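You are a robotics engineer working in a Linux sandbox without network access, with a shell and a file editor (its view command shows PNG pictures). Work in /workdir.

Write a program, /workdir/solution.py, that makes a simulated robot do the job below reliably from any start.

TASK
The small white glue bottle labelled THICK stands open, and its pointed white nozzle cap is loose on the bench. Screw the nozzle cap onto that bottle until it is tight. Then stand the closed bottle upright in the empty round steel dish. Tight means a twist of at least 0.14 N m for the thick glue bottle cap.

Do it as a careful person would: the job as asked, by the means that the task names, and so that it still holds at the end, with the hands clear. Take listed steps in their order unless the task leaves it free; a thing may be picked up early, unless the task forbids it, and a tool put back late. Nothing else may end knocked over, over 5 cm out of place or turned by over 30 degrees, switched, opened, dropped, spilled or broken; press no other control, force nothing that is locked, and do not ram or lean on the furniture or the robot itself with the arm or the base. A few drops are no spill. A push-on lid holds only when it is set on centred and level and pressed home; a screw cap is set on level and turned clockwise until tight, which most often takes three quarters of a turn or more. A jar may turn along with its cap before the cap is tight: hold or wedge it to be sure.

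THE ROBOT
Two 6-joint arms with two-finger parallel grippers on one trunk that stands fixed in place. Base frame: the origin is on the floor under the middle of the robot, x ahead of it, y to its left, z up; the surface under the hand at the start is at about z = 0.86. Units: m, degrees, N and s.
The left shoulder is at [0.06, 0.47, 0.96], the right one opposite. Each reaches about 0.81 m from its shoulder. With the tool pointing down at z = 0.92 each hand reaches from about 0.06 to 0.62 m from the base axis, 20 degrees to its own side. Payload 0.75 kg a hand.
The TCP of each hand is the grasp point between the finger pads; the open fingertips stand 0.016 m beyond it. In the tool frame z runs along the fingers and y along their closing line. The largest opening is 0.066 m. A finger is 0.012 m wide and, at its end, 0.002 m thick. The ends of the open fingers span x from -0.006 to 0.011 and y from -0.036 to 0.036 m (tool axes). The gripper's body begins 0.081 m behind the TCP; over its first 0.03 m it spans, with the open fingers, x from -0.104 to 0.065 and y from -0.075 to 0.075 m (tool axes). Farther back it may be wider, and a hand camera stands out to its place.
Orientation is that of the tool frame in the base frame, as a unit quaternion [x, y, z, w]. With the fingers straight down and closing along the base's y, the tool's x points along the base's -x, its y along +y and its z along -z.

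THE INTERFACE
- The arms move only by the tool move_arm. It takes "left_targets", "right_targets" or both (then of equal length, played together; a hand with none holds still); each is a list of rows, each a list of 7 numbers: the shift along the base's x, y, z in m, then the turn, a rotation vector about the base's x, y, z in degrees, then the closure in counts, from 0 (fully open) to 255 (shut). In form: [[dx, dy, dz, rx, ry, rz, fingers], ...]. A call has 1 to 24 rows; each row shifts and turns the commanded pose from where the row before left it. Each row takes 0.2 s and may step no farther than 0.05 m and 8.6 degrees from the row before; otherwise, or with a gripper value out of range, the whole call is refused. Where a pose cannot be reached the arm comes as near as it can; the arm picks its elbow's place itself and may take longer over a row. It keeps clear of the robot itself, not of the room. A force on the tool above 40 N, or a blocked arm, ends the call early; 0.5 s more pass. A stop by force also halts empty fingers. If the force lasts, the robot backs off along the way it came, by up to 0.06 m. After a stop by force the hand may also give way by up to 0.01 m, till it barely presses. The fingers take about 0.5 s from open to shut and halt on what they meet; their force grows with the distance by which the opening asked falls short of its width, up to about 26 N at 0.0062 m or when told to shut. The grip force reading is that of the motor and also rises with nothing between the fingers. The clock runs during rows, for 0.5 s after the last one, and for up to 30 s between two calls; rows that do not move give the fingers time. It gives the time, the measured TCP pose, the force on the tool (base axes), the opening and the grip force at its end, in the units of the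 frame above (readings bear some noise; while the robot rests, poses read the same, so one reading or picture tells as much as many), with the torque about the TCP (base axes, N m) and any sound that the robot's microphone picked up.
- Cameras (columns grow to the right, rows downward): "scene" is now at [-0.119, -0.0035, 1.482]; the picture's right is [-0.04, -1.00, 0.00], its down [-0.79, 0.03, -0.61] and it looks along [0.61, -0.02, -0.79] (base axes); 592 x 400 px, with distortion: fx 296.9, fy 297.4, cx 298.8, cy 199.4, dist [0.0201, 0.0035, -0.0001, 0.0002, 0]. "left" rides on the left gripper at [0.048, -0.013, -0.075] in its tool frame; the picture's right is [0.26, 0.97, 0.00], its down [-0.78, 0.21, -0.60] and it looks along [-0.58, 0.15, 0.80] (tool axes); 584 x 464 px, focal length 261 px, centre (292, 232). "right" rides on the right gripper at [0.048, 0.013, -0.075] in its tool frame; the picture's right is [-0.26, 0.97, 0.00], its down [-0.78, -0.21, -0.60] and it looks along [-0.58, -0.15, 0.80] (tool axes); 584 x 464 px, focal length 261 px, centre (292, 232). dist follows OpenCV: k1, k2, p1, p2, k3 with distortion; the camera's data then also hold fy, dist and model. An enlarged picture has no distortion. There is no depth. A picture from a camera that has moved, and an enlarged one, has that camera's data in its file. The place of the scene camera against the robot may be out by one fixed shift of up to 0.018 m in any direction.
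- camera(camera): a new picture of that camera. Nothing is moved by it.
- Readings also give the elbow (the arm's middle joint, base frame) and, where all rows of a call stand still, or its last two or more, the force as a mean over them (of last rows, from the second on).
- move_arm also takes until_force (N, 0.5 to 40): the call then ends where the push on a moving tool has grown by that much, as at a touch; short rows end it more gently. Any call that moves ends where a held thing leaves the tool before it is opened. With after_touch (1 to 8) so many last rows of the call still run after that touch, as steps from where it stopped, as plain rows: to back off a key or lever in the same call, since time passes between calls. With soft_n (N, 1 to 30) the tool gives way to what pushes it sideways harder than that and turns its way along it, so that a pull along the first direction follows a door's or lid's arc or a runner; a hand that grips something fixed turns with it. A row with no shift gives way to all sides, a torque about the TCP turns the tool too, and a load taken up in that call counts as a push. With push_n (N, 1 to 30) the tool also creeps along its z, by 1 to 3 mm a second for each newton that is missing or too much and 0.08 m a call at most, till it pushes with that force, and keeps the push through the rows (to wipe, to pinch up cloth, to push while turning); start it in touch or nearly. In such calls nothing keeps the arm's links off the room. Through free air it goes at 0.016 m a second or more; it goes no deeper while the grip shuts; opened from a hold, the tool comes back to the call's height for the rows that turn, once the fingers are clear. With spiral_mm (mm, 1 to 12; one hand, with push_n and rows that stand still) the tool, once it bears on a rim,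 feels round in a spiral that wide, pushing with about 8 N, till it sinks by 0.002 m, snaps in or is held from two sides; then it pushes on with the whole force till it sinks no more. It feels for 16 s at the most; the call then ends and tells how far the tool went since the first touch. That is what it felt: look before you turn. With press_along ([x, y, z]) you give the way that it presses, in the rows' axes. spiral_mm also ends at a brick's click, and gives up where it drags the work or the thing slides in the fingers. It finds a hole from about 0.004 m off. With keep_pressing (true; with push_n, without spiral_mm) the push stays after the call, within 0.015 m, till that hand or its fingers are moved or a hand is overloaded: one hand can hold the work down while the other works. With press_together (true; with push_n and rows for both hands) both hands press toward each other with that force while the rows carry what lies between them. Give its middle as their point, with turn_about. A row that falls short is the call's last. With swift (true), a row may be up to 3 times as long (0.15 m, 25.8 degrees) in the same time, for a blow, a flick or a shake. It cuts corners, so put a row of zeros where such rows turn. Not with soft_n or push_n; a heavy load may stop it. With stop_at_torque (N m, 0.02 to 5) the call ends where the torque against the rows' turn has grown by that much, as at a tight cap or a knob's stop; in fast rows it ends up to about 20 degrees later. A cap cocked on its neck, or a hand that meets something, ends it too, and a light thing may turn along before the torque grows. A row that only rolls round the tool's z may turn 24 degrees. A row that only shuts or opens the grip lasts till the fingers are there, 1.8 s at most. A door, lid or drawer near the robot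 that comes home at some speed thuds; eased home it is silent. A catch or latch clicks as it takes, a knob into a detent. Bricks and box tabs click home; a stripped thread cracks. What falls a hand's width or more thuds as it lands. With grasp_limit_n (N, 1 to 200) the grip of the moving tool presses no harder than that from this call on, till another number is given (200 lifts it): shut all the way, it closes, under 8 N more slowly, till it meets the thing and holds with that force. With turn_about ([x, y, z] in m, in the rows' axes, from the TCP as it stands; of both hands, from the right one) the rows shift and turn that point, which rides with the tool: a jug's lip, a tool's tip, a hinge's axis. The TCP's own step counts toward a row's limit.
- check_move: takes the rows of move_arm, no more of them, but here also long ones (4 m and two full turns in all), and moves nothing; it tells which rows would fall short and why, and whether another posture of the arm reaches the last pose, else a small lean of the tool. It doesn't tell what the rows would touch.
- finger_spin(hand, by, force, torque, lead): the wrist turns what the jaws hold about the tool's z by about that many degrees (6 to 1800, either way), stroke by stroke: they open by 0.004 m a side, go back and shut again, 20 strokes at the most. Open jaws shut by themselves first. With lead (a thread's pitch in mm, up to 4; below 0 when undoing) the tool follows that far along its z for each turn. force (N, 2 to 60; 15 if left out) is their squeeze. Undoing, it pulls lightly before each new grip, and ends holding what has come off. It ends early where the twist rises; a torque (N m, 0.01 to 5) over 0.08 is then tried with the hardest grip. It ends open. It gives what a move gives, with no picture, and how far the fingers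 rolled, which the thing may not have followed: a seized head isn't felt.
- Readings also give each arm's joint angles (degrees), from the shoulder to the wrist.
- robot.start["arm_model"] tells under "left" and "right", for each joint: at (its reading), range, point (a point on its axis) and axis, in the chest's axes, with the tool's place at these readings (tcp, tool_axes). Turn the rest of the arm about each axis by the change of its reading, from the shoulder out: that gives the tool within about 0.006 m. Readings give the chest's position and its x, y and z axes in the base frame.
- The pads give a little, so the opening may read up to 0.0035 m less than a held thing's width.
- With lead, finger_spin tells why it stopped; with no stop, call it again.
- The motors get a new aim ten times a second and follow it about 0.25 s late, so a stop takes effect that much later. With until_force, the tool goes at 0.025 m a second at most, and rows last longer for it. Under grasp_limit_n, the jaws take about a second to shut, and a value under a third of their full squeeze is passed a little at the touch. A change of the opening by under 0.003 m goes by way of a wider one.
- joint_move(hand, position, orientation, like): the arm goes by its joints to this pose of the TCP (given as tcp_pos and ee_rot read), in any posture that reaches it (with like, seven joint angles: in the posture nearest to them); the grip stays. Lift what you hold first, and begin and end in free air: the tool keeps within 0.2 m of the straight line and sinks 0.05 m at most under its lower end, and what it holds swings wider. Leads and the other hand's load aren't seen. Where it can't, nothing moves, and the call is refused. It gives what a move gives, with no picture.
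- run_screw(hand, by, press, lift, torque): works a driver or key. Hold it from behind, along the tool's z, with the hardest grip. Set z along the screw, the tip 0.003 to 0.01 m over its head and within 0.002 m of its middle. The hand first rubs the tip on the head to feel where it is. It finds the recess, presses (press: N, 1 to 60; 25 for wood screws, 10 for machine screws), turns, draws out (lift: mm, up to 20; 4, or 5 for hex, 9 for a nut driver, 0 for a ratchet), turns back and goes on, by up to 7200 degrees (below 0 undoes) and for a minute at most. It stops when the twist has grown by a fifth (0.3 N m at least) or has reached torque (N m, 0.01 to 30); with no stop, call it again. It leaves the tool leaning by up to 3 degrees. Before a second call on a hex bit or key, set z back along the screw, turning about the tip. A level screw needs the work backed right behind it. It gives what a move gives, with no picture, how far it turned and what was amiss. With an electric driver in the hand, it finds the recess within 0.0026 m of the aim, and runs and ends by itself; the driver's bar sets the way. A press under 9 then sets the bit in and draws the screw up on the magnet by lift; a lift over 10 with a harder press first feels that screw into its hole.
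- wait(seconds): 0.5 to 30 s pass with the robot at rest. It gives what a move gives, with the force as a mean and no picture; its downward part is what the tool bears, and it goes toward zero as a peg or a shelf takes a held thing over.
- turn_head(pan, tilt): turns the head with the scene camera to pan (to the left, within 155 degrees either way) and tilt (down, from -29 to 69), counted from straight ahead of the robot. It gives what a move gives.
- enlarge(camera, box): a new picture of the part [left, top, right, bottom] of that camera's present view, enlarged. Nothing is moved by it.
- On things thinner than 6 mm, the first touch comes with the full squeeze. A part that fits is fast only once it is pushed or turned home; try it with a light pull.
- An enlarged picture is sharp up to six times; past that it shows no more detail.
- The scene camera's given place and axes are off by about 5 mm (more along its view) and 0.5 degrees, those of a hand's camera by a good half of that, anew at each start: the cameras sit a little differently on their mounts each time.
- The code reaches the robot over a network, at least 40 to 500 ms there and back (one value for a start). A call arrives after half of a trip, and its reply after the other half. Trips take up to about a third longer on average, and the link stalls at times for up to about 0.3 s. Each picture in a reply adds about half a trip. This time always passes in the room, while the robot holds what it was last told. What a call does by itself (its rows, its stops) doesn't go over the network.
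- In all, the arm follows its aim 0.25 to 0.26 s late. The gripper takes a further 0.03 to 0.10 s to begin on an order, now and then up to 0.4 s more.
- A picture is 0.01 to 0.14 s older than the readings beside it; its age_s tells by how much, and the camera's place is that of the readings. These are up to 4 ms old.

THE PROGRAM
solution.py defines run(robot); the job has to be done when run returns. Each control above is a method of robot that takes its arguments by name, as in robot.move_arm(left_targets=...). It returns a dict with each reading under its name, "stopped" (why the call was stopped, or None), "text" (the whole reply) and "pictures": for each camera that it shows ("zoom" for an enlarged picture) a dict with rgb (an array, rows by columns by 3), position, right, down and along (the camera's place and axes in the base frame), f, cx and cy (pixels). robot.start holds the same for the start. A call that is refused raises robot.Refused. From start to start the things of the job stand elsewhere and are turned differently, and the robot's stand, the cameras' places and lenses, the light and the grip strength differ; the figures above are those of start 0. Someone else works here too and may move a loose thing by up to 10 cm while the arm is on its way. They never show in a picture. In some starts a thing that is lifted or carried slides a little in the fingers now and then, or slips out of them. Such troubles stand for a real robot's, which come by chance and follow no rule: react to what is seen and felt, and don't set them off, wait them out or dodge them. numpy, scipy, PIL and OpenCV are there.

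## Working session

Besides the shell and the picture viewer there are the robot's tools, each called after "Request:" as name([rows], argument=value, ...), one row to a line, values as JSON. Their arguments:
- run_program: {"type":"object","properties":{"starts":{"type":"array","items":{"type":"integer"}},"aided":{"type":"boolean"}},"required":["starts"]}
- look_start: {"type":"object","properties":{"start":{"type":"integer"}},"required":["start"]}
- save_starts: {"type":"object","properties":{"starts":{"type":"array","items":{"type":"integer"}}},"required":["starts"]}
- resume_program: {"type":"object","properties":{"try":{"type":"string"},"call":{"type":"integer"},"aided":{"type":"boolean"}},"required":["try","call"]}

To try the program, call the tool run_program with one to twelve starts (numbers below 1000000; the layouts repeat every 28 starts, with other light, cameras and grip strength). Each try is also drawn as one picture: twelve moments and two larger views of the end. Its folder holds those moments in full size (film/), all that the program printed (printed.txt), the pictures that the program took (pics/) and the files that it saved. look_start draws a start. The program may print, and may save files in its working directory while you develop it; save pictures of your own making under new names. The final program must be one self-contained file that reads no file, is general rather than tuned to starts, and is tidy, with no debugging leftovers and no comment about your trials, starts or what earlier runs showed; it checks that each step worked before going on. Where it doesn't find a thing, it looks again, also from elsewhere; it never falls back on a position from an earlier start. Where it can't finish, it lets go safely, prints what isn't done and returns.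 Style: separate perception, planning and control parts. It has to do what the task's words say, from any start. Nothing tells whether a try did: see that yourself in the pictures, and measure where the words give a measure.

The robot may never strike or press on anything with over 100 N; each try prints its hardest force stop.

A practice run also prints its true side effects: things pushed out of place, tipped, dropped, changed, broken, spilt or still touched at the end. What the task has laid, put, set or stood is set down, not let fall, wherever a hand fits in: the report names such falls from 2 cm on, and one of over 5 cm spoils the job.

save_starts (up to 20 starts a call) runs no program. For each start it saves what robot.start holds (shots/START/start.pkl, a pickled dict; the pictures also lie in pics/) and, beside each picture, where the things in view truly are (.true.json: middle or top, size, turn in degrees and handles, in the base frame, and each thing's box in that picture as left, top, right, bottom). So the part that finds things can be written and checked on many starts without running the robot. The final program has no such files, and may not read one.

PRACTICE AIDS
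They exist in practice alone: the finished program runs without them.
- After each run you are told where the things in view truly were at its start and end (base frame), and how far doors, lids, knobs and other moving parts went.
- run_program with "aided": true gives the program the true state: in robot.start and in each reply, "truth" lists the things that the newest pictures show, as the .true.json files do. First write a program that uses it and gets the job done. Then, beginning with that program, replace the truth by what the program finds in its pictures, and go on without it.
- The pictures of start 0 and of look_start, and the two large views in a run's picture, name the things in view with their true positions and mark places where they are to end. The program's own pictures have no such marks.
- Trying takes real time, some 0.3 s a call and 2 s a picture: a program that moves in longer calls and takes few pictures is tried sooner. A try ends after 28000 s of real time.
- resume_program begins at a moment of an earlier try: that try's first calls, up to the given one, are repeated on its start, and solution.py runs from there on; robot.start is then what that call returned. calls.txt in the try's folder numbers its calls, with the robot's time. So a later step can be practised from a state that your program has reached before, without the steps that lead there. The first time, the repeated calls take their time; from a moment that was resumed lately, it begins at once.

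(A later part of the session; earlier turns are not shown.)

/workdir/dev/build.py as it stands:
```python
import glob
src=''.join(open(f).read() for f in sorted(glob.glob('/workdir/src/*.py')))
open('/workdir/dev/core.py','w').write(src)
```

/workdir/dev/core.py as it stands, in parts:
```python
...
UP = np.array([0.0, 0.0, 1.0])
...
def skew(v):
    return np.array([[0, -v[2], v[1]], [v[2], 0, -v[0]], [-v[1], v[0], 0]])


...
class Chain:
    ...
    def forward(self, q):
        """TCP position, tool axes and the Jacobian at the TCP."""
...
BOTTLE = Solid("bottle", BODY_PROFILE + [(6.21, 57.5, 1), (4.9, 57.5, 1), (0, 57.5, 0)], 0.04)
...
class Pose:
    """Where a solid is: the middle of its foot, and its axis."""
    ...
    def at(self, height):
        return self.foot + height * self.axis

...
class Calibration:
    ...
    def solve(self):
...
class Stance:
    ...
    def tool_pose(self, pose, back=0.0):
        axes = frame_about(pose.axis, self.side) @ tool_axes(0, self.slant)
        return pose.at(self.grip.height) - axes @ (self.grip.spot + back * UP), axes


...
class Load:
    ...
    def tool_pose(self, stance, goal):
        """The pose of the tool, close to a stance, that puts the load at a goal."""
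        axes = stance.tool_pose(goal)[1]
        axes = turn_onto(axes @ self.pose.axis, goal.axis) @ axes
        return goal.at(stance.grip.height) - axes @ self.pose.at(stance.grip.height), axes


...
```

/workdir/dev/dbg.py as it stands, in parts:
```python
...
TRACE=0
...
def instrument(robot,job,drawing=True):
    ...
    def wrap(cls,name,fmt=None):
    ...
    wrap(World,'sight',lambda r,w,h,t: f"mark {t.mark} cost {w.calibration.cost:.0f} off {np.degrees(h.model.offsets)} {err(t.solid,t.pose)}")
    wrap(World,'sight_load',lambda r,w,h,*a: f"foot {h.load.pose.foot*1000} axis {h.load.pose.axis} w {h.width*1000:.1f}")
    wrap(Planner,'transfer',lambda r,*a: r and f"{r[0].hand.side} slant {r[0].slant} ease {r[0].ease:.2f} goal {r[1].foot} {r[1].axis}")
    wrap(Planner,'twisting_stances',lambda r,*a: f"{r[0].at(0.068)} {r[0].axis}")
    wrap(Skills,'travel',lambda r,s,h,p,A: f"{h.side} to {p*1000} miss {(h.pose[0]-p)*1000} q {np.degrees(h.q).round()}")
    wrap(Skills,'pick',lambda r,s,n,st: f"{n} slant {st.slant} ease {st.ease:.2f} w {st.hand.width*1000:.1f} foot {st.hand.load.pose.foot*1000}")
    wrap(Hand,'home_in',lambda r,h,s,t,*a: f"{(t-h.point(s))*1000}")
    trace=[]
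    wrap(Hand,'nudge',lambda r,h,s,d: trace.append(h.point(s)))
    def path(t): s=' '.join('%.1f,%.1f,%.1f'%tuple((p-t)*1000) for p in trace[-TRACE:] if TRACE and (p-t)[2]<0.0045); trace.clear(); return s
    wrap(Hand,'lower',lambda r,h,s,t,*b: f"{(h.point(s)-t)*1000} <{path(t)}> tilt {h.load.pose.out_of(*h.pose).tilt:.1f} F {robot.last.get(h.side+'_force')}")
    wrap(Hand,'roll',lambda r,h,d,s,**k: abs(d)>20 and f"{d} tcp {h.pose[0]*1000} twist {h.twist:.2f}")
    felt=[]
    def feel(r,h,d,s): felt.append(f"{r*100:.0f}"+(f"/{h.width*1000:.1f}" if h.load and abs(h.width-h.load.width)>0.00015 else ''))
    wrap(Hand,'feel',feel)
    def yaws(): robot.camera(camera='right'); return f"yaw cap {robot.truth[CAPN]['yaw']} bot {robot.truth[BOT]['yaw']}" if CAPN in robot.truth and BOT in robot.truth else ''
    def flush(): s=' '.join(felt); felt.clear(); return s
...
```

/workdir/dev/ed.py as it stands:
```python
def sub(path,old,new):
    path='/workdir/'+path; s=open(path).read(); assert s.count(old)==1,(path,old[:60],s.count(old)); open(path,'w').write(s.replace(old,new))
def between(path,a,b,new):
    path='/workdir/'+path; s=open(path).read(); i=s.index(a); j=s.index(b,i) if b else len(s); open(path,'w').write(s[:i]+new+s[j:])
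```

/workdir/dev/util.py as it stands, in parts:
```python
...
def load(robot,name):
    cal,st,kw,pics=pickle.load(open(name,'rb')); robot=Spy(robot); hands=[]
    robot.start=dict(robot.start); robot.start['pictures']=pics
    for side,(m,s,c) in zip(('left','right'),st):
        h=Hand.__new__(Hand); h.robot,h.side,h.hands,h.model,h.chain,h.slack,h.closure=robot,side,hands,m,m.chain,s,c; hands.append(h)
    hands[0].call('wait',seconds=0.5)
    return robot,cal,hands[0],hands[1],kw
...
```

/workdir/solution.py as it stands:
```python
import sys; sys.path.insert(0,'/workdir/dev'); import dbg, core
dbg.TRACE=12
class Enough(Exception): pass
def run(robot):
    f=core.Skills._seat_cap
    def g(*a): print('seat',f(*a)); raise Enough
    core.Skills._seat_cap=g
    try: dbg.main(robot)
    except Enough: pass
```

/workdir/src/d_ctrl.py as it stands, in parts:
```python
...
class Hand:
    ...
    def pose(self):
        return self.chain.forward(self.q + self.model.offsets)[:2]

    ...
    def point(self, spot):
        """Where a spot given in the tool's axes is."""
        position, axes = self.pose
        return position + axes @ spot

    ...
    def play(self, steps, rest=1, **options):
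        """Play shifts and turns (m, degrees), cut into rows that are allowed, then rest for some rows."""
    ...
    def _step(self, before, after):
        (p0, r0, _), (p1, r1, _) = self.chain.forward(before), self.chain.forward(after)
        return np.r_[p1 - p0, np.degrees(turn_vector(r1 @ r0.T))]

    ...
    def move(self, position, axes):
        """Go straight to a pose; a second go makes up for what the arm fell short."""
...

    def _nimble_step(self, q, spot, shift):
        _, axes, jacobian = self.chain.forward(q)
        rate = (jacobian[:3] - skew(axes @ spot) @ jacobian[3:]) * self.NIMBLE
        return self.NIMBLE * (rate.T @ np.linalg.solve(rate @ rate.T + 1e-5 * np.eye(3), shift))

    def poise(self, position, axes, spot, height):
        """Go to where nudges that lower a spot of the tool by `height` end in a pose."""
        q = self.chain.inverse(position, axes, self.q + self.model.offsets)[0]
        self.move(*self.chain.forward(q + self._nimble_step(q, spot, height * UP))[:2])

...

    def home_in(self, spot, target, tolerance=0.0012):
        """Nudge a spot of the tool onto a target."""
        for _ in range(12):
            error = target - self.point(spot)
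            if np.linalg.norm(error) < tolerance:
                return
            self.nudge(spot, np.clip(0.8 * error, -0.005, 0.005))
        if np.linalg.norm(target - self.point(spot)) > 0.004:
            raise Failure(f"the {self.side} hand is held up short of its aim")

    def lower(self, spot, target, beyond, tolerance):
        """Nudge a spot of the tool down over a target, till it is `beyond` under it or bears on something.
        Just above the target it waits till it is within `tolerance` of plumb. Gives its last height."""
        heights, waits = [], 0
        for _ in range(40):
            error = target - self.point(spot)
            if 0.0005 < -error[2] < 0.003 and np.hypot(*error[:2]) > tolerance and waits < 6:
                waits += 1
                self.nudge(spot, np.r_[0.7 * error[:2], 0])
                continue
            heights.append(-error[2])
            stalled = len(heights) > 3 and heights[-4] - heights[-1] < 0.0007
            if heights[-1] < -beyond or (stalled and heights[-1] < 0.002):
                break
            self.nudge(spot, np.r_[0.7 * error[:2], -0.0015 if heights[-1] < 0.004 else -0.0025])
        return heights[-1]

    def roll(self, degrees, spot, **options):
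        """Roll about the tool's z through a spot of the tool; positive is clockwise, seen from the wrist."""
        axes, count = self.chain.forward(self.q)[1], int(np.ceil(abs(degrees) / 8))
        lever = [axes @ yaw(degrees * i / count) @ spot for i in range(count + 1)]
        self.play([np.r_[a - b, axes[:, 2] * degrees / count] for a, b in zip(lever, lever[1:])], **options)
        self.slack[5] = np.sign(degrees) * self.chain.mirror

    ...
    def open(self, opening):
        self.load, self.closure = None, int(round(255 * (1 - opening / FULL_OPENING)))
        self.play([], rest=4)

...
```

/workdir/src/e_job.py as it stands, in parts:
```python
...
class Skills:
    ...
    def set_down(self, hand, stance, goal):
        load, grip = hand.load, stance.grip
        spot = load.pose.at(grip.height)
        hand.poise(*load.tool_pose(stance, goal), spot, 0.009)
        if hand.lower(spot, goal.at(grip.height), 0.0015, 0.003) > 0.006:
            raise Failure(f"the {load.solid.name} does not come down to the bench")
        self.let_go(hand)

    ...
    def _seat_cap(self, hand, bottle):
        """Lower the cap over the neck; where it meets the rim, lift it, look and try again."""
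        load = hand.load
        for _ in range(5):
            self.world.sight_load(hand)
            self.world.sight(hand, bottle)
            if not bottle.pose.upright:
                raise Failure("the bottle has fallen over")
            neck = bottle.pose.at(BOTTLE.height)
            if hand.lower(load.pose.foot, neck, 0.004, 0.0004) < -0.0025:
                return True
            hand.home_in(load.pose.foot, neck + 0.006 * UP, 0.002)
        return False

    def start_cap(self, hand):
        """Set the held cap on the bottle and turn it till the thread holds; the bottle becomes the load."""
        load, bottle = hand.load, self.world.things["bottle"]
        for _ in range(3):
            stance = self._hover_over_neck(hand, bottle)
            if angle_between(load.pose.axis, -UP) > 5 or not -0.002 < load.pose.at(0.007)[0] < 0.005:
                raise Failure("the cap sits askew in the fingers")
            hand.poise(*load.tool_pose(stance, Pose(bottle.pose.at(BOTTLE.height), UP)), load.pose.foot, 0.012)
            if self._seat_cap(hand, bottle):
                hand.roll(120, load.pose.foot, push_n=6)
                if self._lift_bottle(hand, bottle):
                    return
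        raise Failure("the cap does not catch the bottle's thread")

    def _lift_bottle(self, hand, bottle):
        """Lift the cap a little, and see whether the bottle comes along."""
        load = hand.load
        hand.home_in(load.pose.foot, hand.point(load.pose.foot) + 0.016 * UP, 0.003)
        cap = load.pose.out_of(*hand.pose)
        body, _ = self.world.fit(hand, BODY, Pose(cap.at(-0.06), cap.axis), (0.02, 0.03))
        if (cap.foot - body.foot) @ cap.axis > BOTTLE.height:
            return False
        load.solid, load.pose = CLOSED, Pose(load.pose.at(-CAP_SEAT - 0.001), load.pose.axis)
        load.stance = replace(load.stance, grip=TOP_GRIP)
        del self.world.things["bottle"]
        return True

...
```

Request:
run_program(starts=[16,0,2], aided=true)

```text
start 16: the program ran to its end; ended at 90 s after 81 calls; force stops 0; side effects: thick glue/cap is still touched; picture: runs/029_start16/film.png
truly, at the start (base frame, m): thick glue bottle middle [0.401, -0.075, 0.889], turned -176.0 degrees; screw dish top [0.315, 0.068, 0.862], turned -175.0 degrees; steel screw dish middle [0.315, 0.068, 0.869], turned -175.0 degrees; thick glue bottle cap middle [0.35, -0.13, 0.881], turned -90.0 degrees; green battery middle [0.51, -0.135, 0.887], turned -90.0 degrees; black spare pickup middle [0.54, -0.21, 0.873], turned -90.0 degrees; bass thumbwheel middle [0.661, 0.112, 0.971], turned to 0.0 degrees (shut 0.0, open 360.0); soldering iron middle [0.641, -0.335, 0.904], turned 0.0 degrees; pickup selector switch middle [0.6, 0.316, 0.967], turned to -0.0 degrees (shut -22.0, open 22.0); soldering iron stand middle [0.63, -0.335, 0.889], turned -90.0 degrees
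truly, at the end (base frame, m): thick glue bottle middle [0.401, -0.076, 0.889], turned -176.0 degrees; screw dish top [0.315, 0.068, 0.862], turned -175.0 degrees; thick glue bottle cap middle [0.4, -0.077, 0.934], turned 5.0 degrees; steel screw dish middle [0.315, 0.068, 0.869], turned -175.0 degrees; black spare pickup middle [0.54, -0.21, 0.873], turned -90.0 degrees; tailpiece middle [0.7, -0.01, 0.966], turned to -0.0 degrees (shut 0.0, open 110.0); bass thumbwheel middle [0.661, 0.112, 0.971], turned to 0.0 degrees (shut 0.0, open 360.0); red test probe middle [0.671, -0.236, 0.868], turned 180.0 degrees; black test probe middle [0.665, -0.258, 0.868], turned 180.0 degrees; soldering iron middle [0.641, -0.335, 0.904], turned 0.0 degrees; soldering iron stand middle [0.63, -0.335, 0.889], turned -90.0 degrees; guitar bridge middle [0.545, 0.485, 0.869], turned -10.0 degrees; treble thumbwheel middle [0.739, 0.115, 0.971], turned to 0.0 degrees (shut 0.0, open 360.0); pickup selector switch middle [0.6, 0.316, 0.967], turned to -0.0 degrees (shut -22.0, open 22.0); felt oil pad middle [0.535, 0.68, 0.877], turned -90.0 degrees; green buffing compound bar middle [0.603, 0.432, 0.871], turned -84.0 degrees
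truly, parts that move: bass thumbwheel turns from 0 (shut) to 360 (open) degrees: 0 at the start, 0 to 0 on the way, 0 at the end; pickup selector switch turns from -22 (shut) to 22 (open) degrees: -0 at the start, -0 to -0 on the way, -0 at the end; tailpiece turns from 0 (shut) to 110 (open) degrees: -0 at the start, -0 to -0 on the way, -0 at the end; treble thumbwheel turns from 0 (shut) to 360 (open) degrees: 0 at the start, 0 to 0 on the way, 0 at the end
seat True

start 0: the program ran to its end; ended at 209 s after 152 calls; force stops 0; side effects: thick glue/cap is still touched; picture: runs/029_start0/film.png
truly, at the start (base frame, m): thick glue bottle middle [0.504, -0.012, 0.889], turned -3.0 degrees; screw dish top [0.405, -0.066, 0.862], turned -66.0 degrees; steel screw dish middle [0.405, -0.066, 0.869], turned -66.0 degrees; thick glue bottle cap middle [0.4, -0.18, 0.881], turned -90.0 degrees; green battery middle [0.56, -0.185, 0.887], turned -90.0 degrees; black spare pickup middle [0.59, -0.26, 0.873], turned -90.0 degrees; pickup selector switch middle [0.65, 0.266, 0.967], turned to -0.0 degrees (shut -22.0, open 22.0); bass thumbwheel middle [0.711, 0.062, 0.971], turned to 0.0 degrees (shut 0.0, open 360.0)
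truly, at the end (base frame, m): thick glue bottle middle [0.343, -0.235, 0.889], turned -30.0 degrees; screw dish top [0.405, -0.066, 0.862], turned -66.0 degrees; thick glue bottle cap middle [0.343, -0.234, 0.935], turned -5.0 degrees; steel screw dish middle [0.405, -0.066, 0.869], turned -66.0 degrees; green battery middle [0.56, -0.185, 0.887], turned -90.0 degrees; black spare pickup middle [0.59, -0.26, 0.873], turned -90.0 degrees; soldering iron middle [0.691, -0.385, 0.904], turned 0.0 degrees; guitar bridge middle [0.595, 0.435, 0.869], turned -10.0 degrees; soldering iron stand middle [0.68, -0.385, 0.889], turned -90.0 degrees; felt oil pad middle [0.585, 0.63, 0.877], turned -90.0 degrees; black test probe middle [0.715, -0.308, 0.868], turned 180.0 degrees; red test probe middle [0.721, -0.286, 0.868], turned 180.0 degrees; green buffing compound bar middle [0.653, 0.382, 0.871], turned -84.0 degrees; pickup selector switch middle [0.65, 0.266, 0.967], turned to -0.0 degrees (shut -22.0, open 22.0); old toothbrush middle [0.665, 0.53, 0.871], turned -88.0 degrees; top tool chest drawer middle [0.511, -0.52, 0.651], slid to 0.0 (shut 0.0, open 0.375)
truly, parts that move: pickup selector switch turns from -22 (shut) to 22 (open) degrees: -0 at the start, -0 to -0 on the way, -0 at the end; bass thumbwheel turns from 0 (shut) to 360 (open) degrees: 0 at the start, 0 to 0 on the way, 0 at the end; tailpiece turns from 0 (shut) to 110 (open) degrees: -0 at the start, -0 to -0 on the way, -0 at the end; treble thumbwheel turns from 0 (shut) to 360 (open) degrees: 0 at the start, 0 to 0 on the way, 0 at the end; neck volume knob turns from 0 (shut) to 300 (open) degrees: 0 at the start, 0 to 0 on the way, 0 at the end; top tool chest drawer slides from 0 (shut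) to 375 (open) mm: 0 at the start, 0 to 0 on the way, 0 at the end
Beginning anew: the right camera does not show the bottle where it should be.
seat True

start 2: the program ran to its end; ended at 207 s after 129 calls; force stops 0; side effects: thick glue/cap is still touched; picture: runs/029_start2/film.png
truly, at the start (base frame, m): thick glue bottle middle [0.46, -0.136, 0.889], turned -176.0 degrees; screw dish top [0.396, -0.025, 0.862], turned 80.0 degrees; steel screw dish middle [0.396, -0.025, 0.869], turned 80.0 degrees; thick glue bottle cap middle [0.4, -0.13, 0.881], turned -90.0 degrees; black spare pickup middle [0.59, -0.21, 0.873], turned -90.0 degrees; green battery middle [0.56, -0.135, 0.887], turned -90.0 degrees; soldering iron middle [0.691, -0.335, 0.904], turned 0.0 degrees; soldering iron stand middle [0.68, -0.335, 0.889], turned -90.0 degrees; soldering iron cord middle [0.66, -0.475, 0.868]; black test probe middle [0.715, -0.258, 0.868], turned 180.0 degrees; red test probe middle [0.721, -0.236, 0.868], turned 180.0 degrees; bass thumbwheel middle [0.711, 0.112, 0.971], turned to 0.0 degrees (shut 0.0, open 360.0)
truly, at the end (base frame, m): thick glue bottle middle [0.423, -0.219, 0.889], turned -107.0 degrees; screw dish top [0.396, -0.025, 0.862], turned 80.0 degrees; thick glue bottle cap middle [0.422, -0.219, 0.934], turned -26.0 degrees; green battery middle [0.56, -0.135, 0.887], turned -90.0 degrees; black spare pickup middle [0.59, -0.21, 0.873], turned -90.0 degrees; steel screw dish middle [0.396, -0.025, 0.869], turned 80.0 degrees; soldering iron middle [0.691, -0.335, 0.904], turned 0.0 degrees; soldering iron stand middle [0.68, -0.335, 0.889], turned -90.0 degrees; black test probe middle [0.715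, -0.258, 0.868], turned 180.0 degrees; red test probe middle [0.721, -0.236, 0.868], turned 180.0 degrees; guitar bridge middle [0.595, 0.485, 0.869], turned -10.0 degrees; soldering iron cord middle [0.66, -0.475, 0.868]; top tool chest drawer middle [0.511, -0.47, 0.651], slid to 0.0 (shut 0.0, open 0.375); tailpiece middle [0.75, -0.01, 0.966], turned to -0.0 degrees (shut 0.0, open 110.0); pickup selector switch middle [0.65, 0.316, 0.967], turned to -0.0 degrees (shut -22.0, open 22.0); brass wool pot middle [0.805, -0.305, 0.879], turned -90.0 degrees
truly, parts that move: bass thumbwheel turns from 0 (shut) to 360 (open) degrees: 0 at the start, 0 to 0 on the way, 0 at the end; pickup selector switch turns from -22 (shut) to 22 (open) degrees: -0 at the start, -0 to -0 on the way, -0 at the end; tailpiece turns from 0 (shut) to 110 (open) degrees: -0 at the start, -0 to -0 on the way, -0 at the end; top tool chest drawer slides from 0 (shut) to 375 (open) mm: 0 at the start, 0 to 0 on the way, 0 at the end
Beginning anew: the bottle has been moved.
seat True
```

```bash
cd /workdir; for s in 16 0 2; do echo == $s; grep -E "lower .*<|sight_load|pick |FAIL|fit cap span 0.006" runs/029_start$s/log.txt | cut -c1-300; done; grep -B8 -m1 "FAIL" runs/029_start0/log.txt | cut -c1-200
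```

```text
== 16
[23 t35.3] pick cap slant 90 ease 1.00 w 16.6 foot [ 1.36 -0.21 18.14]
[25 t]   fit cap span 0.006 q 0.84 share 0.83 shift [-1.8  -0.48 -0.96] dtilt 0.5 err [-6.38  0.51 -0.92] truetilt 3
[25 t] sight_load foot [ 0.64 -0.03 17.68] axis [-0.02 -0.   -1.  ] w 16.6
[29 t]   fit cap span 0.006 q 0.80 share 0.82 shift [-0.77 -1.41 -1.31] dtilt 0.5 err [-6.04  1.12 -1.61] truetilt 0
[29 t] sight_load foot [ 0.6  -0.13 17.69] axis [-0.01  0.   -1.  ] w 16.6
[46 t58.0] lower [0.59 0.44 0.69] <-0.5,0.6,3.0 -0.6,0.5,3.0 -0.7,0.3,1.2 -0.4,-0.2,1.3 -0.0,-0.3,1.5 1.2,0.7,1.2 0.7,-0.4,0.9 0.8,-0.6,1.0 0.8,-0.7,1.0 0.8,-0.4,0.9 0.6,-0.1,0.7 0.6,0.4,0.7> tilt 1.0 F [14.1, 17.4, 6.4]
[53 t]   fit cap span 0.006 q 0.82 share 0.82 shift [-1.   -1.39 -1.51] dtilt 0.2 err [-6.73  0.61 -1.64] truetilt 1
[53 t] sight_load foot [ 0.61 -0.02 17.72] axis [-0.01 -0.   -1.  ] w 16.6
[66 t76.3] lower [-0.35  0.21  0.8 ] <-0.9,-0.0,2.5 -0.9,-0.1,2.5 -0.3,-0.3,2.5 -0.2,-0.3,2.6 -0.1,-0.3,2.8 2.0,1.5,1.1 1.0,0.8,1.3 1.0,0.8,1.3 0.4,0.6,1.1 -0.9,-0.2,0.9 -1.0,-0.3,0.9 -0.3,0.2,0.8> tilt 1.1 F [13.0, 17.7, 9.7]
[70 t]   fit cap span 0.006 q 0.82 share 0.83 shift [-0.32 -1.51 -0.75] dtilt 0.4 err [-6.58  1.02 -0.26] truetilt 1
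[70 t] sight_load foot [ 0.61 -0.1  17.74] axis [-0.  0. -1.] w 16.6
[81 t89.8] lower [ 0.69  0.81 -4.18] <-1.2,-1.9,3.8 0.8,0.2,0.9 0.4,0.2,0.9 0.3,0.1,1.0 -0.2,0.2,0.6 -0.8,-0.7,-1.2 -0.5,-0.5,-2.6 -0.6,-0.6,-2.8 0.7,0.8,-4.2> tilt 1.9 F [11.8, 13.7, 8.9]
== 0
[18 t] sight FAIL the right camera does not show the bottle where it should be
[18 t] pick FAIL the right camera does not show the bottle where it should be
[39 t69.7] pick bottle slant 60 ease 0.98 w 29.4 foot [19.45 -0.83 31.18]
[41 t] sight_load foot [20.77  0.13 31.3 ] axis [-0.51 -0.   -0.86] w 28.6
[50 t81.6] lower [ 0.41 -1.04  0.65] <137.2,53.6,2.6 136.9,54.0,2.2 136.9,54.7,1.3 135.6,55.8,-0.6 -0.3,0.1,2.7 -0.1,-0.1,2.0 0.4,-1.4,0.8 0.6,-1.5,0.7 0.6,-1.4,0.6 0.4,-1.0,0.6> tilt 1.4 F [0.3, -0.2, 4.7]
[71 t116.7] pick bottle slant 75 ease 1.00 w 29.6 foot [13.85 -0.22 34.9 ]
[74 t] sight_load foot [13.64  0.06 34.96] axis [-0.26 -0.   -0.97] w 29.5
[83 t133.1] lower [0.93 1.4  0.68] <7.5,262.7,2.3 7.0,263.4,0.9 0.8,-0.5,4.0 0.5,-0.5,3.4 -0.1,0.3,1.5 0.4,0.8,0.9 1.0,1.3,0.6 0.9,1.5,0.7 0.9,1.4,0.7> tilt 1.0 F [4.9, 4.6, 13.4]
[105 t164.5] pick cap slant 90 ease 1.00 w 16.8 foot [ 1.71  0.29 18.94]
[107 t]   fit cap span 0.006 q 0.89 share 0.87 shift [-1.27  1.46  0.26] dtilt 0.1 err [ 0.76 -1.1  -0.4 ] truetilt 2
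[107 t] sight_load foot [ 1.53 -0.19 18.78] axis [-0.    0.01 -1.  ] w 16.8
[111 t]   fit cap span 0.006 q 0.89 share 0.85 shift [-1.82  0.64 -0.33] dtilt 0.3 err [ 0.68 -1.51 -0.81] truetilt 2
[111 t] sight_load foot [ 1.57 -0.17 18.79] axis [-0.01  0.   -1.  ] w 16.8
[121 t180.7] lower [ 1.22  0.91 -0.32] <55.3,55.3,-51.8 53.7,52.9,-51.0 56.0,54.7,-48.5 -1.6,-0.5,1.3 -1.4,-0.2,0.8 -1.3,-0.2,0.9 0.3,1.2,0.2 0.7,0.9,0.0 1.2,1.2,-0.3 1.2,0.9,-0.3> tilt 0.7 F [10.1, 8.1, 13.7]
[126 t]   fit cap span 0.006 q 0.87 share 0.87 shift [-1.61  0.96  0.25] dtilt 0.2 err [ 0.79 -0.79 -0.61] truetilt 1
[126 t] sight_load foot [ 1.59 -0.15 18.8 ] axis [-0.01  0.   -1.  ] w 16.8
[138 t196.2] lower [ 1.34  0.68 -0.77] <1.0,0.7,2.5 0.5,0.1,2.5 0.3,-0.2,2.3 0.2,-0.3,2.0 0.2,0.1,1.8 0.7,0.3,-0.2 1.5,0.7,-0.6 1.6,0.9,-0.8 1.3,0.7,-0.8> tilt 0.6 F [10.8, 6.5, 17.7]
[143 t]   fit cap span 0.006 q 0.88 share 0.87 shift [-1.39  0.88  0.09] dtilt 0.1 err [ 1.51 -0.99 -0.4 ] truetilt 1
[143 t] sight_load foot [ 1.6  -0.19 18.81] axis [-0.01  0.01 -1.  ] w 16.8
[152 t208.6] lower [ 0.53 -0.2  -4.14] <-0.7,-1.6,-0.4 -4.7,-3.6,1.1 -2.7,-1.4,3.1 -0.0,0.4,1.5 -0.2,0.1,0.7 0.3,-0.1,0.0 0.8,0.3,-0.2 0.0,-0.2,-2.3 0.5,-0.2,-4.1> tilt 0.7 F [4.3, 2.2, 6.0]
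== 2
[15 t] pick FAIL the bottle has been moved
[39 t79.1] pick bottle slant 60 ease 0.95 w 28.5 foot [21.69 -2.42 33.24]
[41 t] sight_load foot [21.82 -0.48 33.23] axis [-0.51  0.01 -0.86] w 28.5
[50 t97.3] lower [ 0.72  1.56 -0.43] <44.3,23.4,-1.9 43.7,22.0,-2.5 43.7,23.9,-0.0 44.6,25.3,0.4 1.6,-1.6,3.4 0.5,-0.6,2.2 -0.5,-0.1,0.5 0.6,1.5,-0.3 0.8,1.7,-0.4 0.9,1.7,-0.4 0.7,1.6,-0.4> tilt 0.6 F [11.7, 5.3, 11.6]
[68 t130.9] pick cap slant 90 ease 1.00 w 16.4 foot [ 0.25 -0.15 15.9 ]
[70 t]   fit cap span 0.006 q 0.84 share 0.83 shift [ 2.47  0.43 -0.51] dtilt 1.0 err [ 1.75  1.87 -0.14] truetilt 2
[70 t] sight_load foot [ 0.75 -0.15 16.15] axis [-0.   -0.02 -1.  ] w 16.4
[74 t]   fit cap span 0.006 q 0.85 share 0.85 shift [1.43 0.56 0.01] dtilt 0.4 err [ 2.28  0.93 -0.46] truetilt 1
[74 t] sight_load foot [ 0.66 -0.08 16.14] axis [ 0.01 -0.02 -1.  ] w 16.4
[84 t152.1] lower [ 0.23  0.52 -0.09] <-22.4,88.1,-49.7 -0.3,0.6,3.6 -0.5,0.4,3.3 -0.6,0.4,1.5 0.6,0.8,0.2 0.1,0.5,0.0 0.0,0.4,0.0 0.2,0.5,-0.1> tilt 0.2 F [9.6, 7.5, 14.5]
[89 t]   fit cap span 0.006 q 0.85 share 0.83 shift [ 2.1   0.67 -0.12] dtilt 0.3 err [2.05 1.49 0.01] truetilt 0
[89 t] sight_load foot [ 0.69 -0.05 16.15] axis [ 0.   -0.01 -1.  ] w 16.4
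[101 t172.9] lower [ 0.64  0.89 -0.01] <1.7,0.3,3.0 1.2,-0.3,1.9 0.2,-1.3,1.0 0.2,-1.3,0.9 -0.2,-0.5,1.0 -0.1,-0.2,1.2 -0.0,0.2,0.3 1.6,1.5,0.2 0.7,0.9,-0.0 0.6,0.9,-0.0> tilt 0.1 F [6.1, 3.1, 9.0]
[105 t]   fit cap span 0.006 q 0.80 share 0.83 shift [ 2.02  0.79 -0.59] dtilt 0.4 err [ 2.31  1.95 -1.22] truetilt 1
[105 t] sight_load foot [ 0.68 -0.13 16.13] axis [ 0.   -0.01 -1.  ] w 16.4
[116 t191.0] lower [ 1.07  0.75 -0.29] <-4.0,-2.0,3.0 1.3,0.5,2.0 0.7,0.1,1.3 0.1,-0.3,0.7 0.1,-0.3,0.6 1.1,0.4,0.1 1.4,0.7,-0.1 1.6,0.7,-0.2 1.1,0.7,-0.3> tilt 0.6 F [9.2, 5.5, 13.1]
[120 t]   fit cap span 0.006 q 0.81 share 0.83 shift [ 1.76  0.78 -0.07] dtilt 0.3 err [2.65 0.76 0.05] truetilt 0
[120 t] sight_load foot [ 0.65 -0.21 16.12] axis [ 0.   -0.01 -1.  ] w 16.4
[129 t206.5] lower [-0.89 -0.21 -4.72] <-3.7,-1.8,0.4 -3.1,-1.4,3.4 2.1,1.1,3.8 1.0,0.3,0.7 -0.7,-1.2,0.4 -0.6,-1.0,0.4 2.3,1.7,-0.6 0.3,0.3,-3.3 -0.9,-0.2,-4.7> tilt 0.3 F [3.8, 1.4, 4.9]
[12 t] _best_find dish up=True dish 0.91 [410.4  -62.33] [0. 0. 1.] err [5.4  3.67 0.75] truetilt 0
[12 t] _best_find bottle up=True bottle 0.75 [512.09  -8.29] [0. 0. 1.] err [ 8.09  3.71 -0.25] truetilt 0
[12 t] _best_find cap up=True cap 0.83 [ 405.21 -175.99] [0. 0. 1.] err [5.21 4.01 0.32] truetilt 0
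[12 t] transfer right slant 45 ease 0.65 goal [ 0.39 -0.26  0.86] [0. 0. 1.]
[15 t28.2] travel right to [441.38  -8.29 969.37] miss [ -0.58  -1.51 -15.67] q [ 62.  38.  64. -44.  64.  77.]
[16 t] _best_find bottle up=True None
[17 t]   fit bottle span 0.05 q 0.42 share 1.00 shift [-23.11 -15.96 -23.68] dtilt 4.1 err [   2.2  -103.46  -23.9 ] truetilt 0
[18 t]   fit bottle span 0.07 q 0.44 share 1.00 shift [  4.24 -17.01 -50.26] dtilt 3.6 err [  30.54 -104.97  -50.48] truetilt 0
[18 t] sight FAIL the right camera does not show the bottle where it should be
```

```bash
cd /workdir && python3 - <<'EOF'
import sys; sys.path.insert(0,'dev')
from ed import *
between('src/d_ctrl.py','    def _nimble_step(','    def home_in(','''    def _rates(self, spot):
        """How a spot of the tool moves with each joint."""
        _, axes, jacobian = self.chain.forward(self.q + self.model.offsets)
        return jacobian[:3] - skew(axes @ spot) @ jacobian[3:]

    def _turn_joints(self, angles):
        before = self.q
        self.play([self._step(before, before + angles)])
        self.slack = np.where(np.abs(self.q - before) > 0.001, np.sign(self.q - before), self.slack)

    def nudge(self, spot, shift):
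        """Shift a spot of the tool a little."""
        rates = self._rates(spot) * self.NIMBLE
        self._turn_joints(self.NIMBLE * (rates.T @ np.linalg.solve(rates @ rates.T + 1e-5 * np.eye(3), shift)))

    def sink(self, spot, depth):
        """Lower a spot of the tool by the shoulder alone, so that the other joints stay as they are."""
        self._turn_joints(np.eye(6)[1] * depth / -self._rates(spot)[2, 1])

''')
between('src/d_ctrl.py','    def lower(','    def roll(','''    def lower(self, spot, target, beyond, tolerance):
        """Lower a spot of the tool through a target, aiming to within `tolerance` on the way, till it
        is `beyond` under it or bears on something. Gives its last height over the target."""
        lever = -self._rates(spot)[2, 1]
        pushed = (self.slack[1] - 1) * self.DEAD_BAND[1] * lever
        lowest, nudges = self.point(spot)[2] - target[2], 0
        for _ in range(50):
            offset, way = self.point(spot) - target, self._rates(spot)[:, 1] / lever
            if offset[2] < lowest - 0.0006:
                lowest, pushed = offset[2], 0.0
            if offset[2] < -beyond or pushed > (0.007 if offset[2] < 0.0015 else 0.013):
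                break
            miss = (offset + offset[2] * way) * [1, 1, 0]
            if offset[2] > 0.001 and np.linalg.norm(miss) > max(tolerance, offset[2] / 10) and nudges < 12:
                nudges += 1
                self.nudge(spot, -0.7 * miss)
            else:
                depth = max(0.0025, -0.6 * pushed, offset[2] / 3)
                pushed += depth
                self.sink(spot, depth)
        return offset[2]

''')
sub('src/e_job.py','''        hand.poise(*load.tool_pose(stance, goal), spot, 0.009)
''','''        hand.move(*load.tool_pose(stance, Pose(goal.foot + 0.011 * UP, goal.axis)))
''')
sub('src/e_job.py','''            hand.poise(*load.tool_pose(stance, Pose(bottle.pose.at(BOTTLE.height), UP)), load.pose.foot, 0.012)
''','''            hand.move(*load.tool_pose(stance, Pose(bottle.pose.at(BOTTLE.height + 0.011), UP)))
''')
sub('src/e_job.py','''            hand.home_in(load.pose.foot, neck + 0.006 * UP, 0.002)
''','''            hand.rise(load.pose.foot, 0.004)
''')
sub('src/e_job.py','''        hand.home_in(load.pose.foot, hand.point(load.pose.foot) + 0.016 * UP, 0.003)
''','''        hand.rise(load.pose.foot, 0.015)
''')
sub('src/d_ctrl.py','''    def roll(''','''    def rise(self, spot, height):
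        """Raise a spot of the tool nearly straight up."""
        level = self.point(spot)[2] + height
        for _ in range(10):
            if self.point(spot)[2] < level:
                self.sink(spot, -0.007)

    def roll(''')
sub('dev/dbg.py',"wrap(Hand,'nudge',lambda r,h,s,d: trace.append(h.point(s)))","wrap(Hand,'nudge',lambda r,h,s,d: trace.append(('n',h.point(s)))); wrap(Hand,'sink',lambda r,h,s,d: trace.append(('s',h.point(s))))")
sub('dev/dbg.py',"' '.join('%.1f,%.1f,%.1f'%tuple((p-t)*1000) for p in trace[-TRACE:] if TRACE and (p-t)[2]<0.0045)","' '.join(k+'%.1f,%.1f,%.1f'%tuple((p-t)*1000) for k,p in trace[-TRACE:] if TRACE and np.linalg.norm(p-t)<0.025)")
EOF
python3 dev/build.py && sed -i 's/TRACE=12/TRACE=22/' solution.py; grep -n "cap \|bottle" shots/*/pics/000_scene.true.json | head -0; python3 - <<'EOF'
import json
for s in range(20):
    t=json.load(open(f'/workdir/shots/{s}/pics/000_scene.true.json'))
    t=t if isinstance(t,list) else t.get('things',t)
    d={x['name']:x.get('centre') or x.get('middle') for x in t}
    print(s,[d.get(k) and d[k][:2] for k in('thick glue bottle','thick glue bottle cap','steel screw dish')])
EOF
```

```text
0 [[0.504, -0.012], [0.4, -0.18], [0.405, -0.066]]
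1 [[0.442, -0.179], [0.4, -0.13], [0.403, 0.254]]
2 [[0.46, -0.136], [0.4, -0.13], [0.396, -0.025]]
3 [[0.264, -0.068], [0.35, -0.13], [0.282, 0.089]]
4 [[0.322, 0.048], [0.4, -0.13], [0.384, 0.222]]
5 [[0.455, -0.139], [0.35, -0.13], [0.367, 0.144]]
6 [[0.259, 0.024], [0.35, -0.13], [0.268, 0.145]]
7 [[0.368, -0.004], [0.35, -0.13], [0.379, 0.109]]
8 [[0.442, -0.089], [0.35, -0.08], [0.358, 0.298]]
9 [[0.295, -0.014], [0.4, -0.13], [0.32, 0.217]]
10 [[0.403, -0.053], [0.45, -0.08], [0.461, 0.107]]
11 [[0.405, -0.127], [0.35, -0.18], [0.267, 0.115]]
12 [[0.517, -0.003], [0.45, -0.08], [0.439, 0.199]]
13 [[0.263, 0.031], [0.35, -0.08], [0.372, 0.296]]
14 [[0.49, 0.053], [0.4, -0.08], [0.354, 0.144]]
15 [[0.439, -0.161], [0.35, -0.18], [0.375, 0.192]]
16 [[0.401, -0.075], [0.35, -0.13], [0.315, 0.068]]
17 [[0.443, -0.035], [0.45, -0.13], [0.449, 0.189]]
18 [[0.541, -0.023], [0.45, -0.08], [0.487, 0.073]]
19 [[0.42, 0.098], [0.4, -0.08], [0.427, 0.244]]
```

Request:
run_program(starts=[16,44,72], aided=true)

```text
start 16: the program ran to its end; ended at 183 s after 176 calls; force stops 0; side effects: thick glue/cap is still touched; picture: runs/030_start16/film.png
truly, at the start (base frame, m): thick glue bottle middle [0.401, -0.075, 0.889], turned -176.0 degrees; screw dish top [0.315, 0.068, 0.862], turned -175.0 degrees; steel screw dish middle [0.315, 0.068, 0.869], turned -175.0 degrees; thick glue bottle cap middle [0.35, -0.13, 0.881], turned -90.0 degrees; green battery middle [0.51, -0.135, 0.887], turned -90.0 degrees; black spare pickup middle [0.54, -0.21, 0.873], turned -90.0 degrees; bass thumbwheel middle [0.661, 0.112, 0.971], turned to 0.0 degrees (shut 0.0, open 360.0); soldering iron middle [0.641, -0.335, 0.904], turned 0.0 degrees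; pickup selector switch middle [0.6, 0.316, 0.967], turned to -0.0 degrees (shut -22.0, open 22.0); soldering iron stand middle [0.63, -0.335, 0.889], turned -90.0 degrees
truly, at the end (base frame, m): thick glue bottle middle [0.402, -0.076, 0.889], turned -176.0 degrees; screw dish top [0.315, 0.068, 0.862], turned -175.0 degrees; thick glue bottle cap middle [0.4, -0.077, 0.947], turned 6.0 degrees; steel screw dish middle [0.315, 0.068, 0.869], turned -175.0 degrees; black spare pickup middle [0.54, -0.21, 0.873], turned -90.0 degrees; tailpiece middle [0.7, -0.01, 0.966], turned to -0.0 degrees (shut 0.0, open 110.0); bass thumbwheel middle [0.661, 0.112, 0.971], turned to 0.0 degrees (shut 0.0, open 360.0); red test probe middle [0.671, -0.236, 0.868], turned 180.0 degrees; black test probe middle [0.665, -0.258, 0.868], turned 180.0 degrees; soldering iron middle [0.641, -0.335, 0.904], turned 0.0 degrees; soldering iron stand middle [0.63, -0.335, 0.889], turned -90.0 degrees; guitar bridge middle [0.545, 0.485, 0.869], turned -10.0 degrees; treble thumbwheel middle [0.739, 0.115, 0.971], turned to 0.0 degrees (shut 0.0, open 360.0); pickup selector switch middle [0.6, 0.316, 0.967], turned to -0.0 degrees (shut -22.0, open 22.0); felt oil pad middle [0.535, 0.68, 0.877], turned -90.0 degrees; green buffing compound bar middle [0.603, 0.432, 0.871], turned -84.0 degrees
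truly, parts that move: bass thumbwheel turns from 0 (shut) to 360 (open) degrees: 0 at the start, 0 to 0 on the way, 0 at the end; pickup selector switch turns from -22 (shut) to 22 (open) degrees: -0 at the start, -0 to -0 on the way, -0 at the end; tailpiece turns from 0 (shut) to 110 (open) degrees: -0 at the start, -0 to -0 on the way, -0 at the end; treble thumbwheel turns from 0 (shut) to 360 (open) degrees: 0 at the start, 0 to 0 on the way, 0 at the end
seat False

start 44: the program ran to its end; ended at 128 s after 109 calls; force stops 0; side effects: thick glue/cap is still touched; picture: runs/030_start44/film.png
truly, at the start (base frame, m): thick glue bottle middle [0.401, -0.075, 0.889], turned -176.0 degrees; screw dish top [0.315, 0.068, 0.862], turned -175.0 degrees; steel screw dish middle [0.315, 0.068, 0.869], turned -175.0 degrees; thick glue bottle cap middle [0.35, -0.13, 0.881], turned -90.0 degrees; green battery middle [0.51, -0.135, 0.887], turned -90.0 degrees; black spare pickup middle [0.54, -0.21, 0.873], turned -90.0 degrees; soldering iron middle [0.641, -0.335, 0.904], turned 0.0 degrees; bass thumbwheel middle [0.661, 0.112, 0.971], turned to 0.0 degrees (shut 0.0, open 360.0); pickup selector switch middle [0.6, 0.316, 0.967], turned to -0.0 degrees (shut -22.0, open 22.0); soldering iron stand middle [0.63, -0.335, 0.889], turned -90.0 degrees; black test probe middle [0.665, -0.258, 0.868], turned 180.0 degrees; red test probe middle [0.671, -0.236, 0.868], turned 180.0 degrees; tailpiece middle [0.7, -0.01, 0.966], turned to -0.0 degrees (shut 0.0, open 110.0)
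truly, at the end (base frame, m): thick glue bottle middle [0.401, -0.076, 0.889], turned -176.0 degrees; screw dish top [0.315, 0.068, 0.862], turned -175.0 degrees; thick glue bottle cap middle [0.401, -0.076, 0.934], turned 6.0 degrees; green battery middle [0.51, -0.135, 0.887], turned -90.0 degrees; steel screw dish middle [0.315, 0.068, 0.869], turned -175.0 degrees; black spare pickup middle [0.54, -0.21, 0.873], turned -90.0 degrees; tailpiece middle [0.7, -0.01, 0.966], turned to -0.0 degrees (shut 0.0, open 110.0); bass thumbwheel middle [0.661, 0.112, 0.971], turned to 0.0 degrees (shut 0.0, open 360.0); red test probe middle [0.671, -0.236, 0.868], turned 180.0 degrees; black test probe middle [0.665, -0.258, 0.868], turned 180.0 degrees; soldering iron stand middle [0.63, -0.335, 0.889], turned -90.0 degrees; guitar bridge middle [0.545, 0.485, 0.869], turned -10.0 degrees; treble thumbwheel middle [0.739, 0.115, 0.971], turned to 0.0 degrees (shut 0.0, open 360.0); pickup selector switch middle [0.6, 0.316, 0.967], turned to -0.0 degrees (shut -22.0, open 22.0); felt oil pad middle [0.535, 0.68, 0.877], turned -90.0 degrees; green buffing compound bar middle [0.603, 0.432, 0.871], turned -84.0 degrees
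truly, parts that move: bass thumbwheel turns from 0 (shut) to 360 (open) degrees: 0 at the start, 0 to 0 on the way, 0 at the end; pickup selector switch turns from -22 (shut) to 22 (open) degrees: -0 at the start, -0 to -0 on the way, -0 at the end; tailpiece turns from 0 (shut) to 110 (open) degrees: -0 at the start, -0 to -0 on the way, -0 at the end; treble thumbwheel turns from 0 (shut) to 360 (open) degrees: 0 at the start, 0 to 0 on the way, 0 at the end
seat True

start 72: the program ran to its end; ended at 169 s after 159 calls; force stops 0; side effects: thick glue/cap is still touched; picture: runs/030_start72/film.png
truly, at the start (base frame, m): thick glue bottle middle [0.401, -0.075, 0.889], turned -176.0 degrees; screw dish top [0.315, 0.068, 0.862], turned -175.0 degrees; steel screw dish middle [0.315, 0.068, 0.869], turned -175.0 degrees; thick glue bottle cap middle [0.35, -0.13, 0.881], turned -90.0 degrees; green battery middle [0.51, -0.135, 0.887], turned -90.0 degrees; black spare pickup middle [0.54, -0.21, 0.873], turned -90.0 degrees; soldering iron middle [0.641, -0.335, 0.904], turned 0.0 degrees; soldering iron stand middle [0.63, -0.335, 0.889], turned -90.0 degrees; black test probe middle [0.665, -0.258, 0.868], turned 180.0 degrees; red test probe middle [0.671, -0.236, 0.868], turned 180.0 degrees; bass thumbwheel middle [0.661, 0.112, 0.971], turned to 0.0 degrees (shut 0.0, open 360.0); soldering iron cord middle [0.61, -0.475, 0.868]; tailpiece middle [0.7, -0.01, 0.966], turned to -0.0 degrees (shut 0.0, open 110.0)
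truly, at the end (base frame, m): thick glue bottle middle [0.402, -0.075, 0.889], turned -176.0 degrees; screw dish top [0.315, 0.068, 0.862], turned -175.0 degrees; thick glue bottle cap middle [0.404, -0.079, 0.945], turned 8.0 degrees; steel screw dish middle [0.315, 0.068, 0.869], turned -175.0 degrees; black spare pickup middle [0.54, -0.21, 0.873], turned -90.0 degrees; tailpiece middle [0.7, -0.01, 0.966], turned to -0.0 degrees (shut 0.0, open 110.0); bass thumbwheel middle [0.661, 0.112, 0.971], turned to 0.0 degrees (shut 0.0, open 360.0); black test probe middle [0.665, -0.258, 0.868], turned 180.0 degrees; soldering iron middle [0.641, -0.335, 0.904], turned 0.0 degrees; soldering iron stand middle [0.63, -0.335, 0.889], turned -90.0 degrees; guitar bridge middle [0.545, 0.485, 0.869], turned -10.0 degrees; treble thumbwheel middle [0.739, 0.115, 0.971], turned to 0.0 degrees (shut 0.0, open 360.0); felt oil pad middle [0.535, 0.68, 0.877], turned -90.0 degrees; green buffing compound bar middle [0.603, 0.432, 0.871], turned -84.0 degrees; red test lead middle [0.811, -0.123, 0.867]; brass wool pot middle [0.755, -0.305, 0.879], turned -90.0 degrees
truly, parts that move: bass thumbwheel turns from 0 (shut) to 360 (open) degrees: 0 at the start, 0 to 0 on the way, 0 at the end; tailpiece turns from 0 (shut) to 110 (open) degrees: -0 at the start, -0 to -0 on the way, -0 at the end; top tool chest drawer slides from 0 (shut) to 375 (open) mm: 0 at the start, 0 to 0 on the way, 0 at the end; treble thumbwheel turns from 0 (shut) to 360 (open) degrees: 0 at the start, 0 to 0 on the way, 0 at the end
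seat False
```

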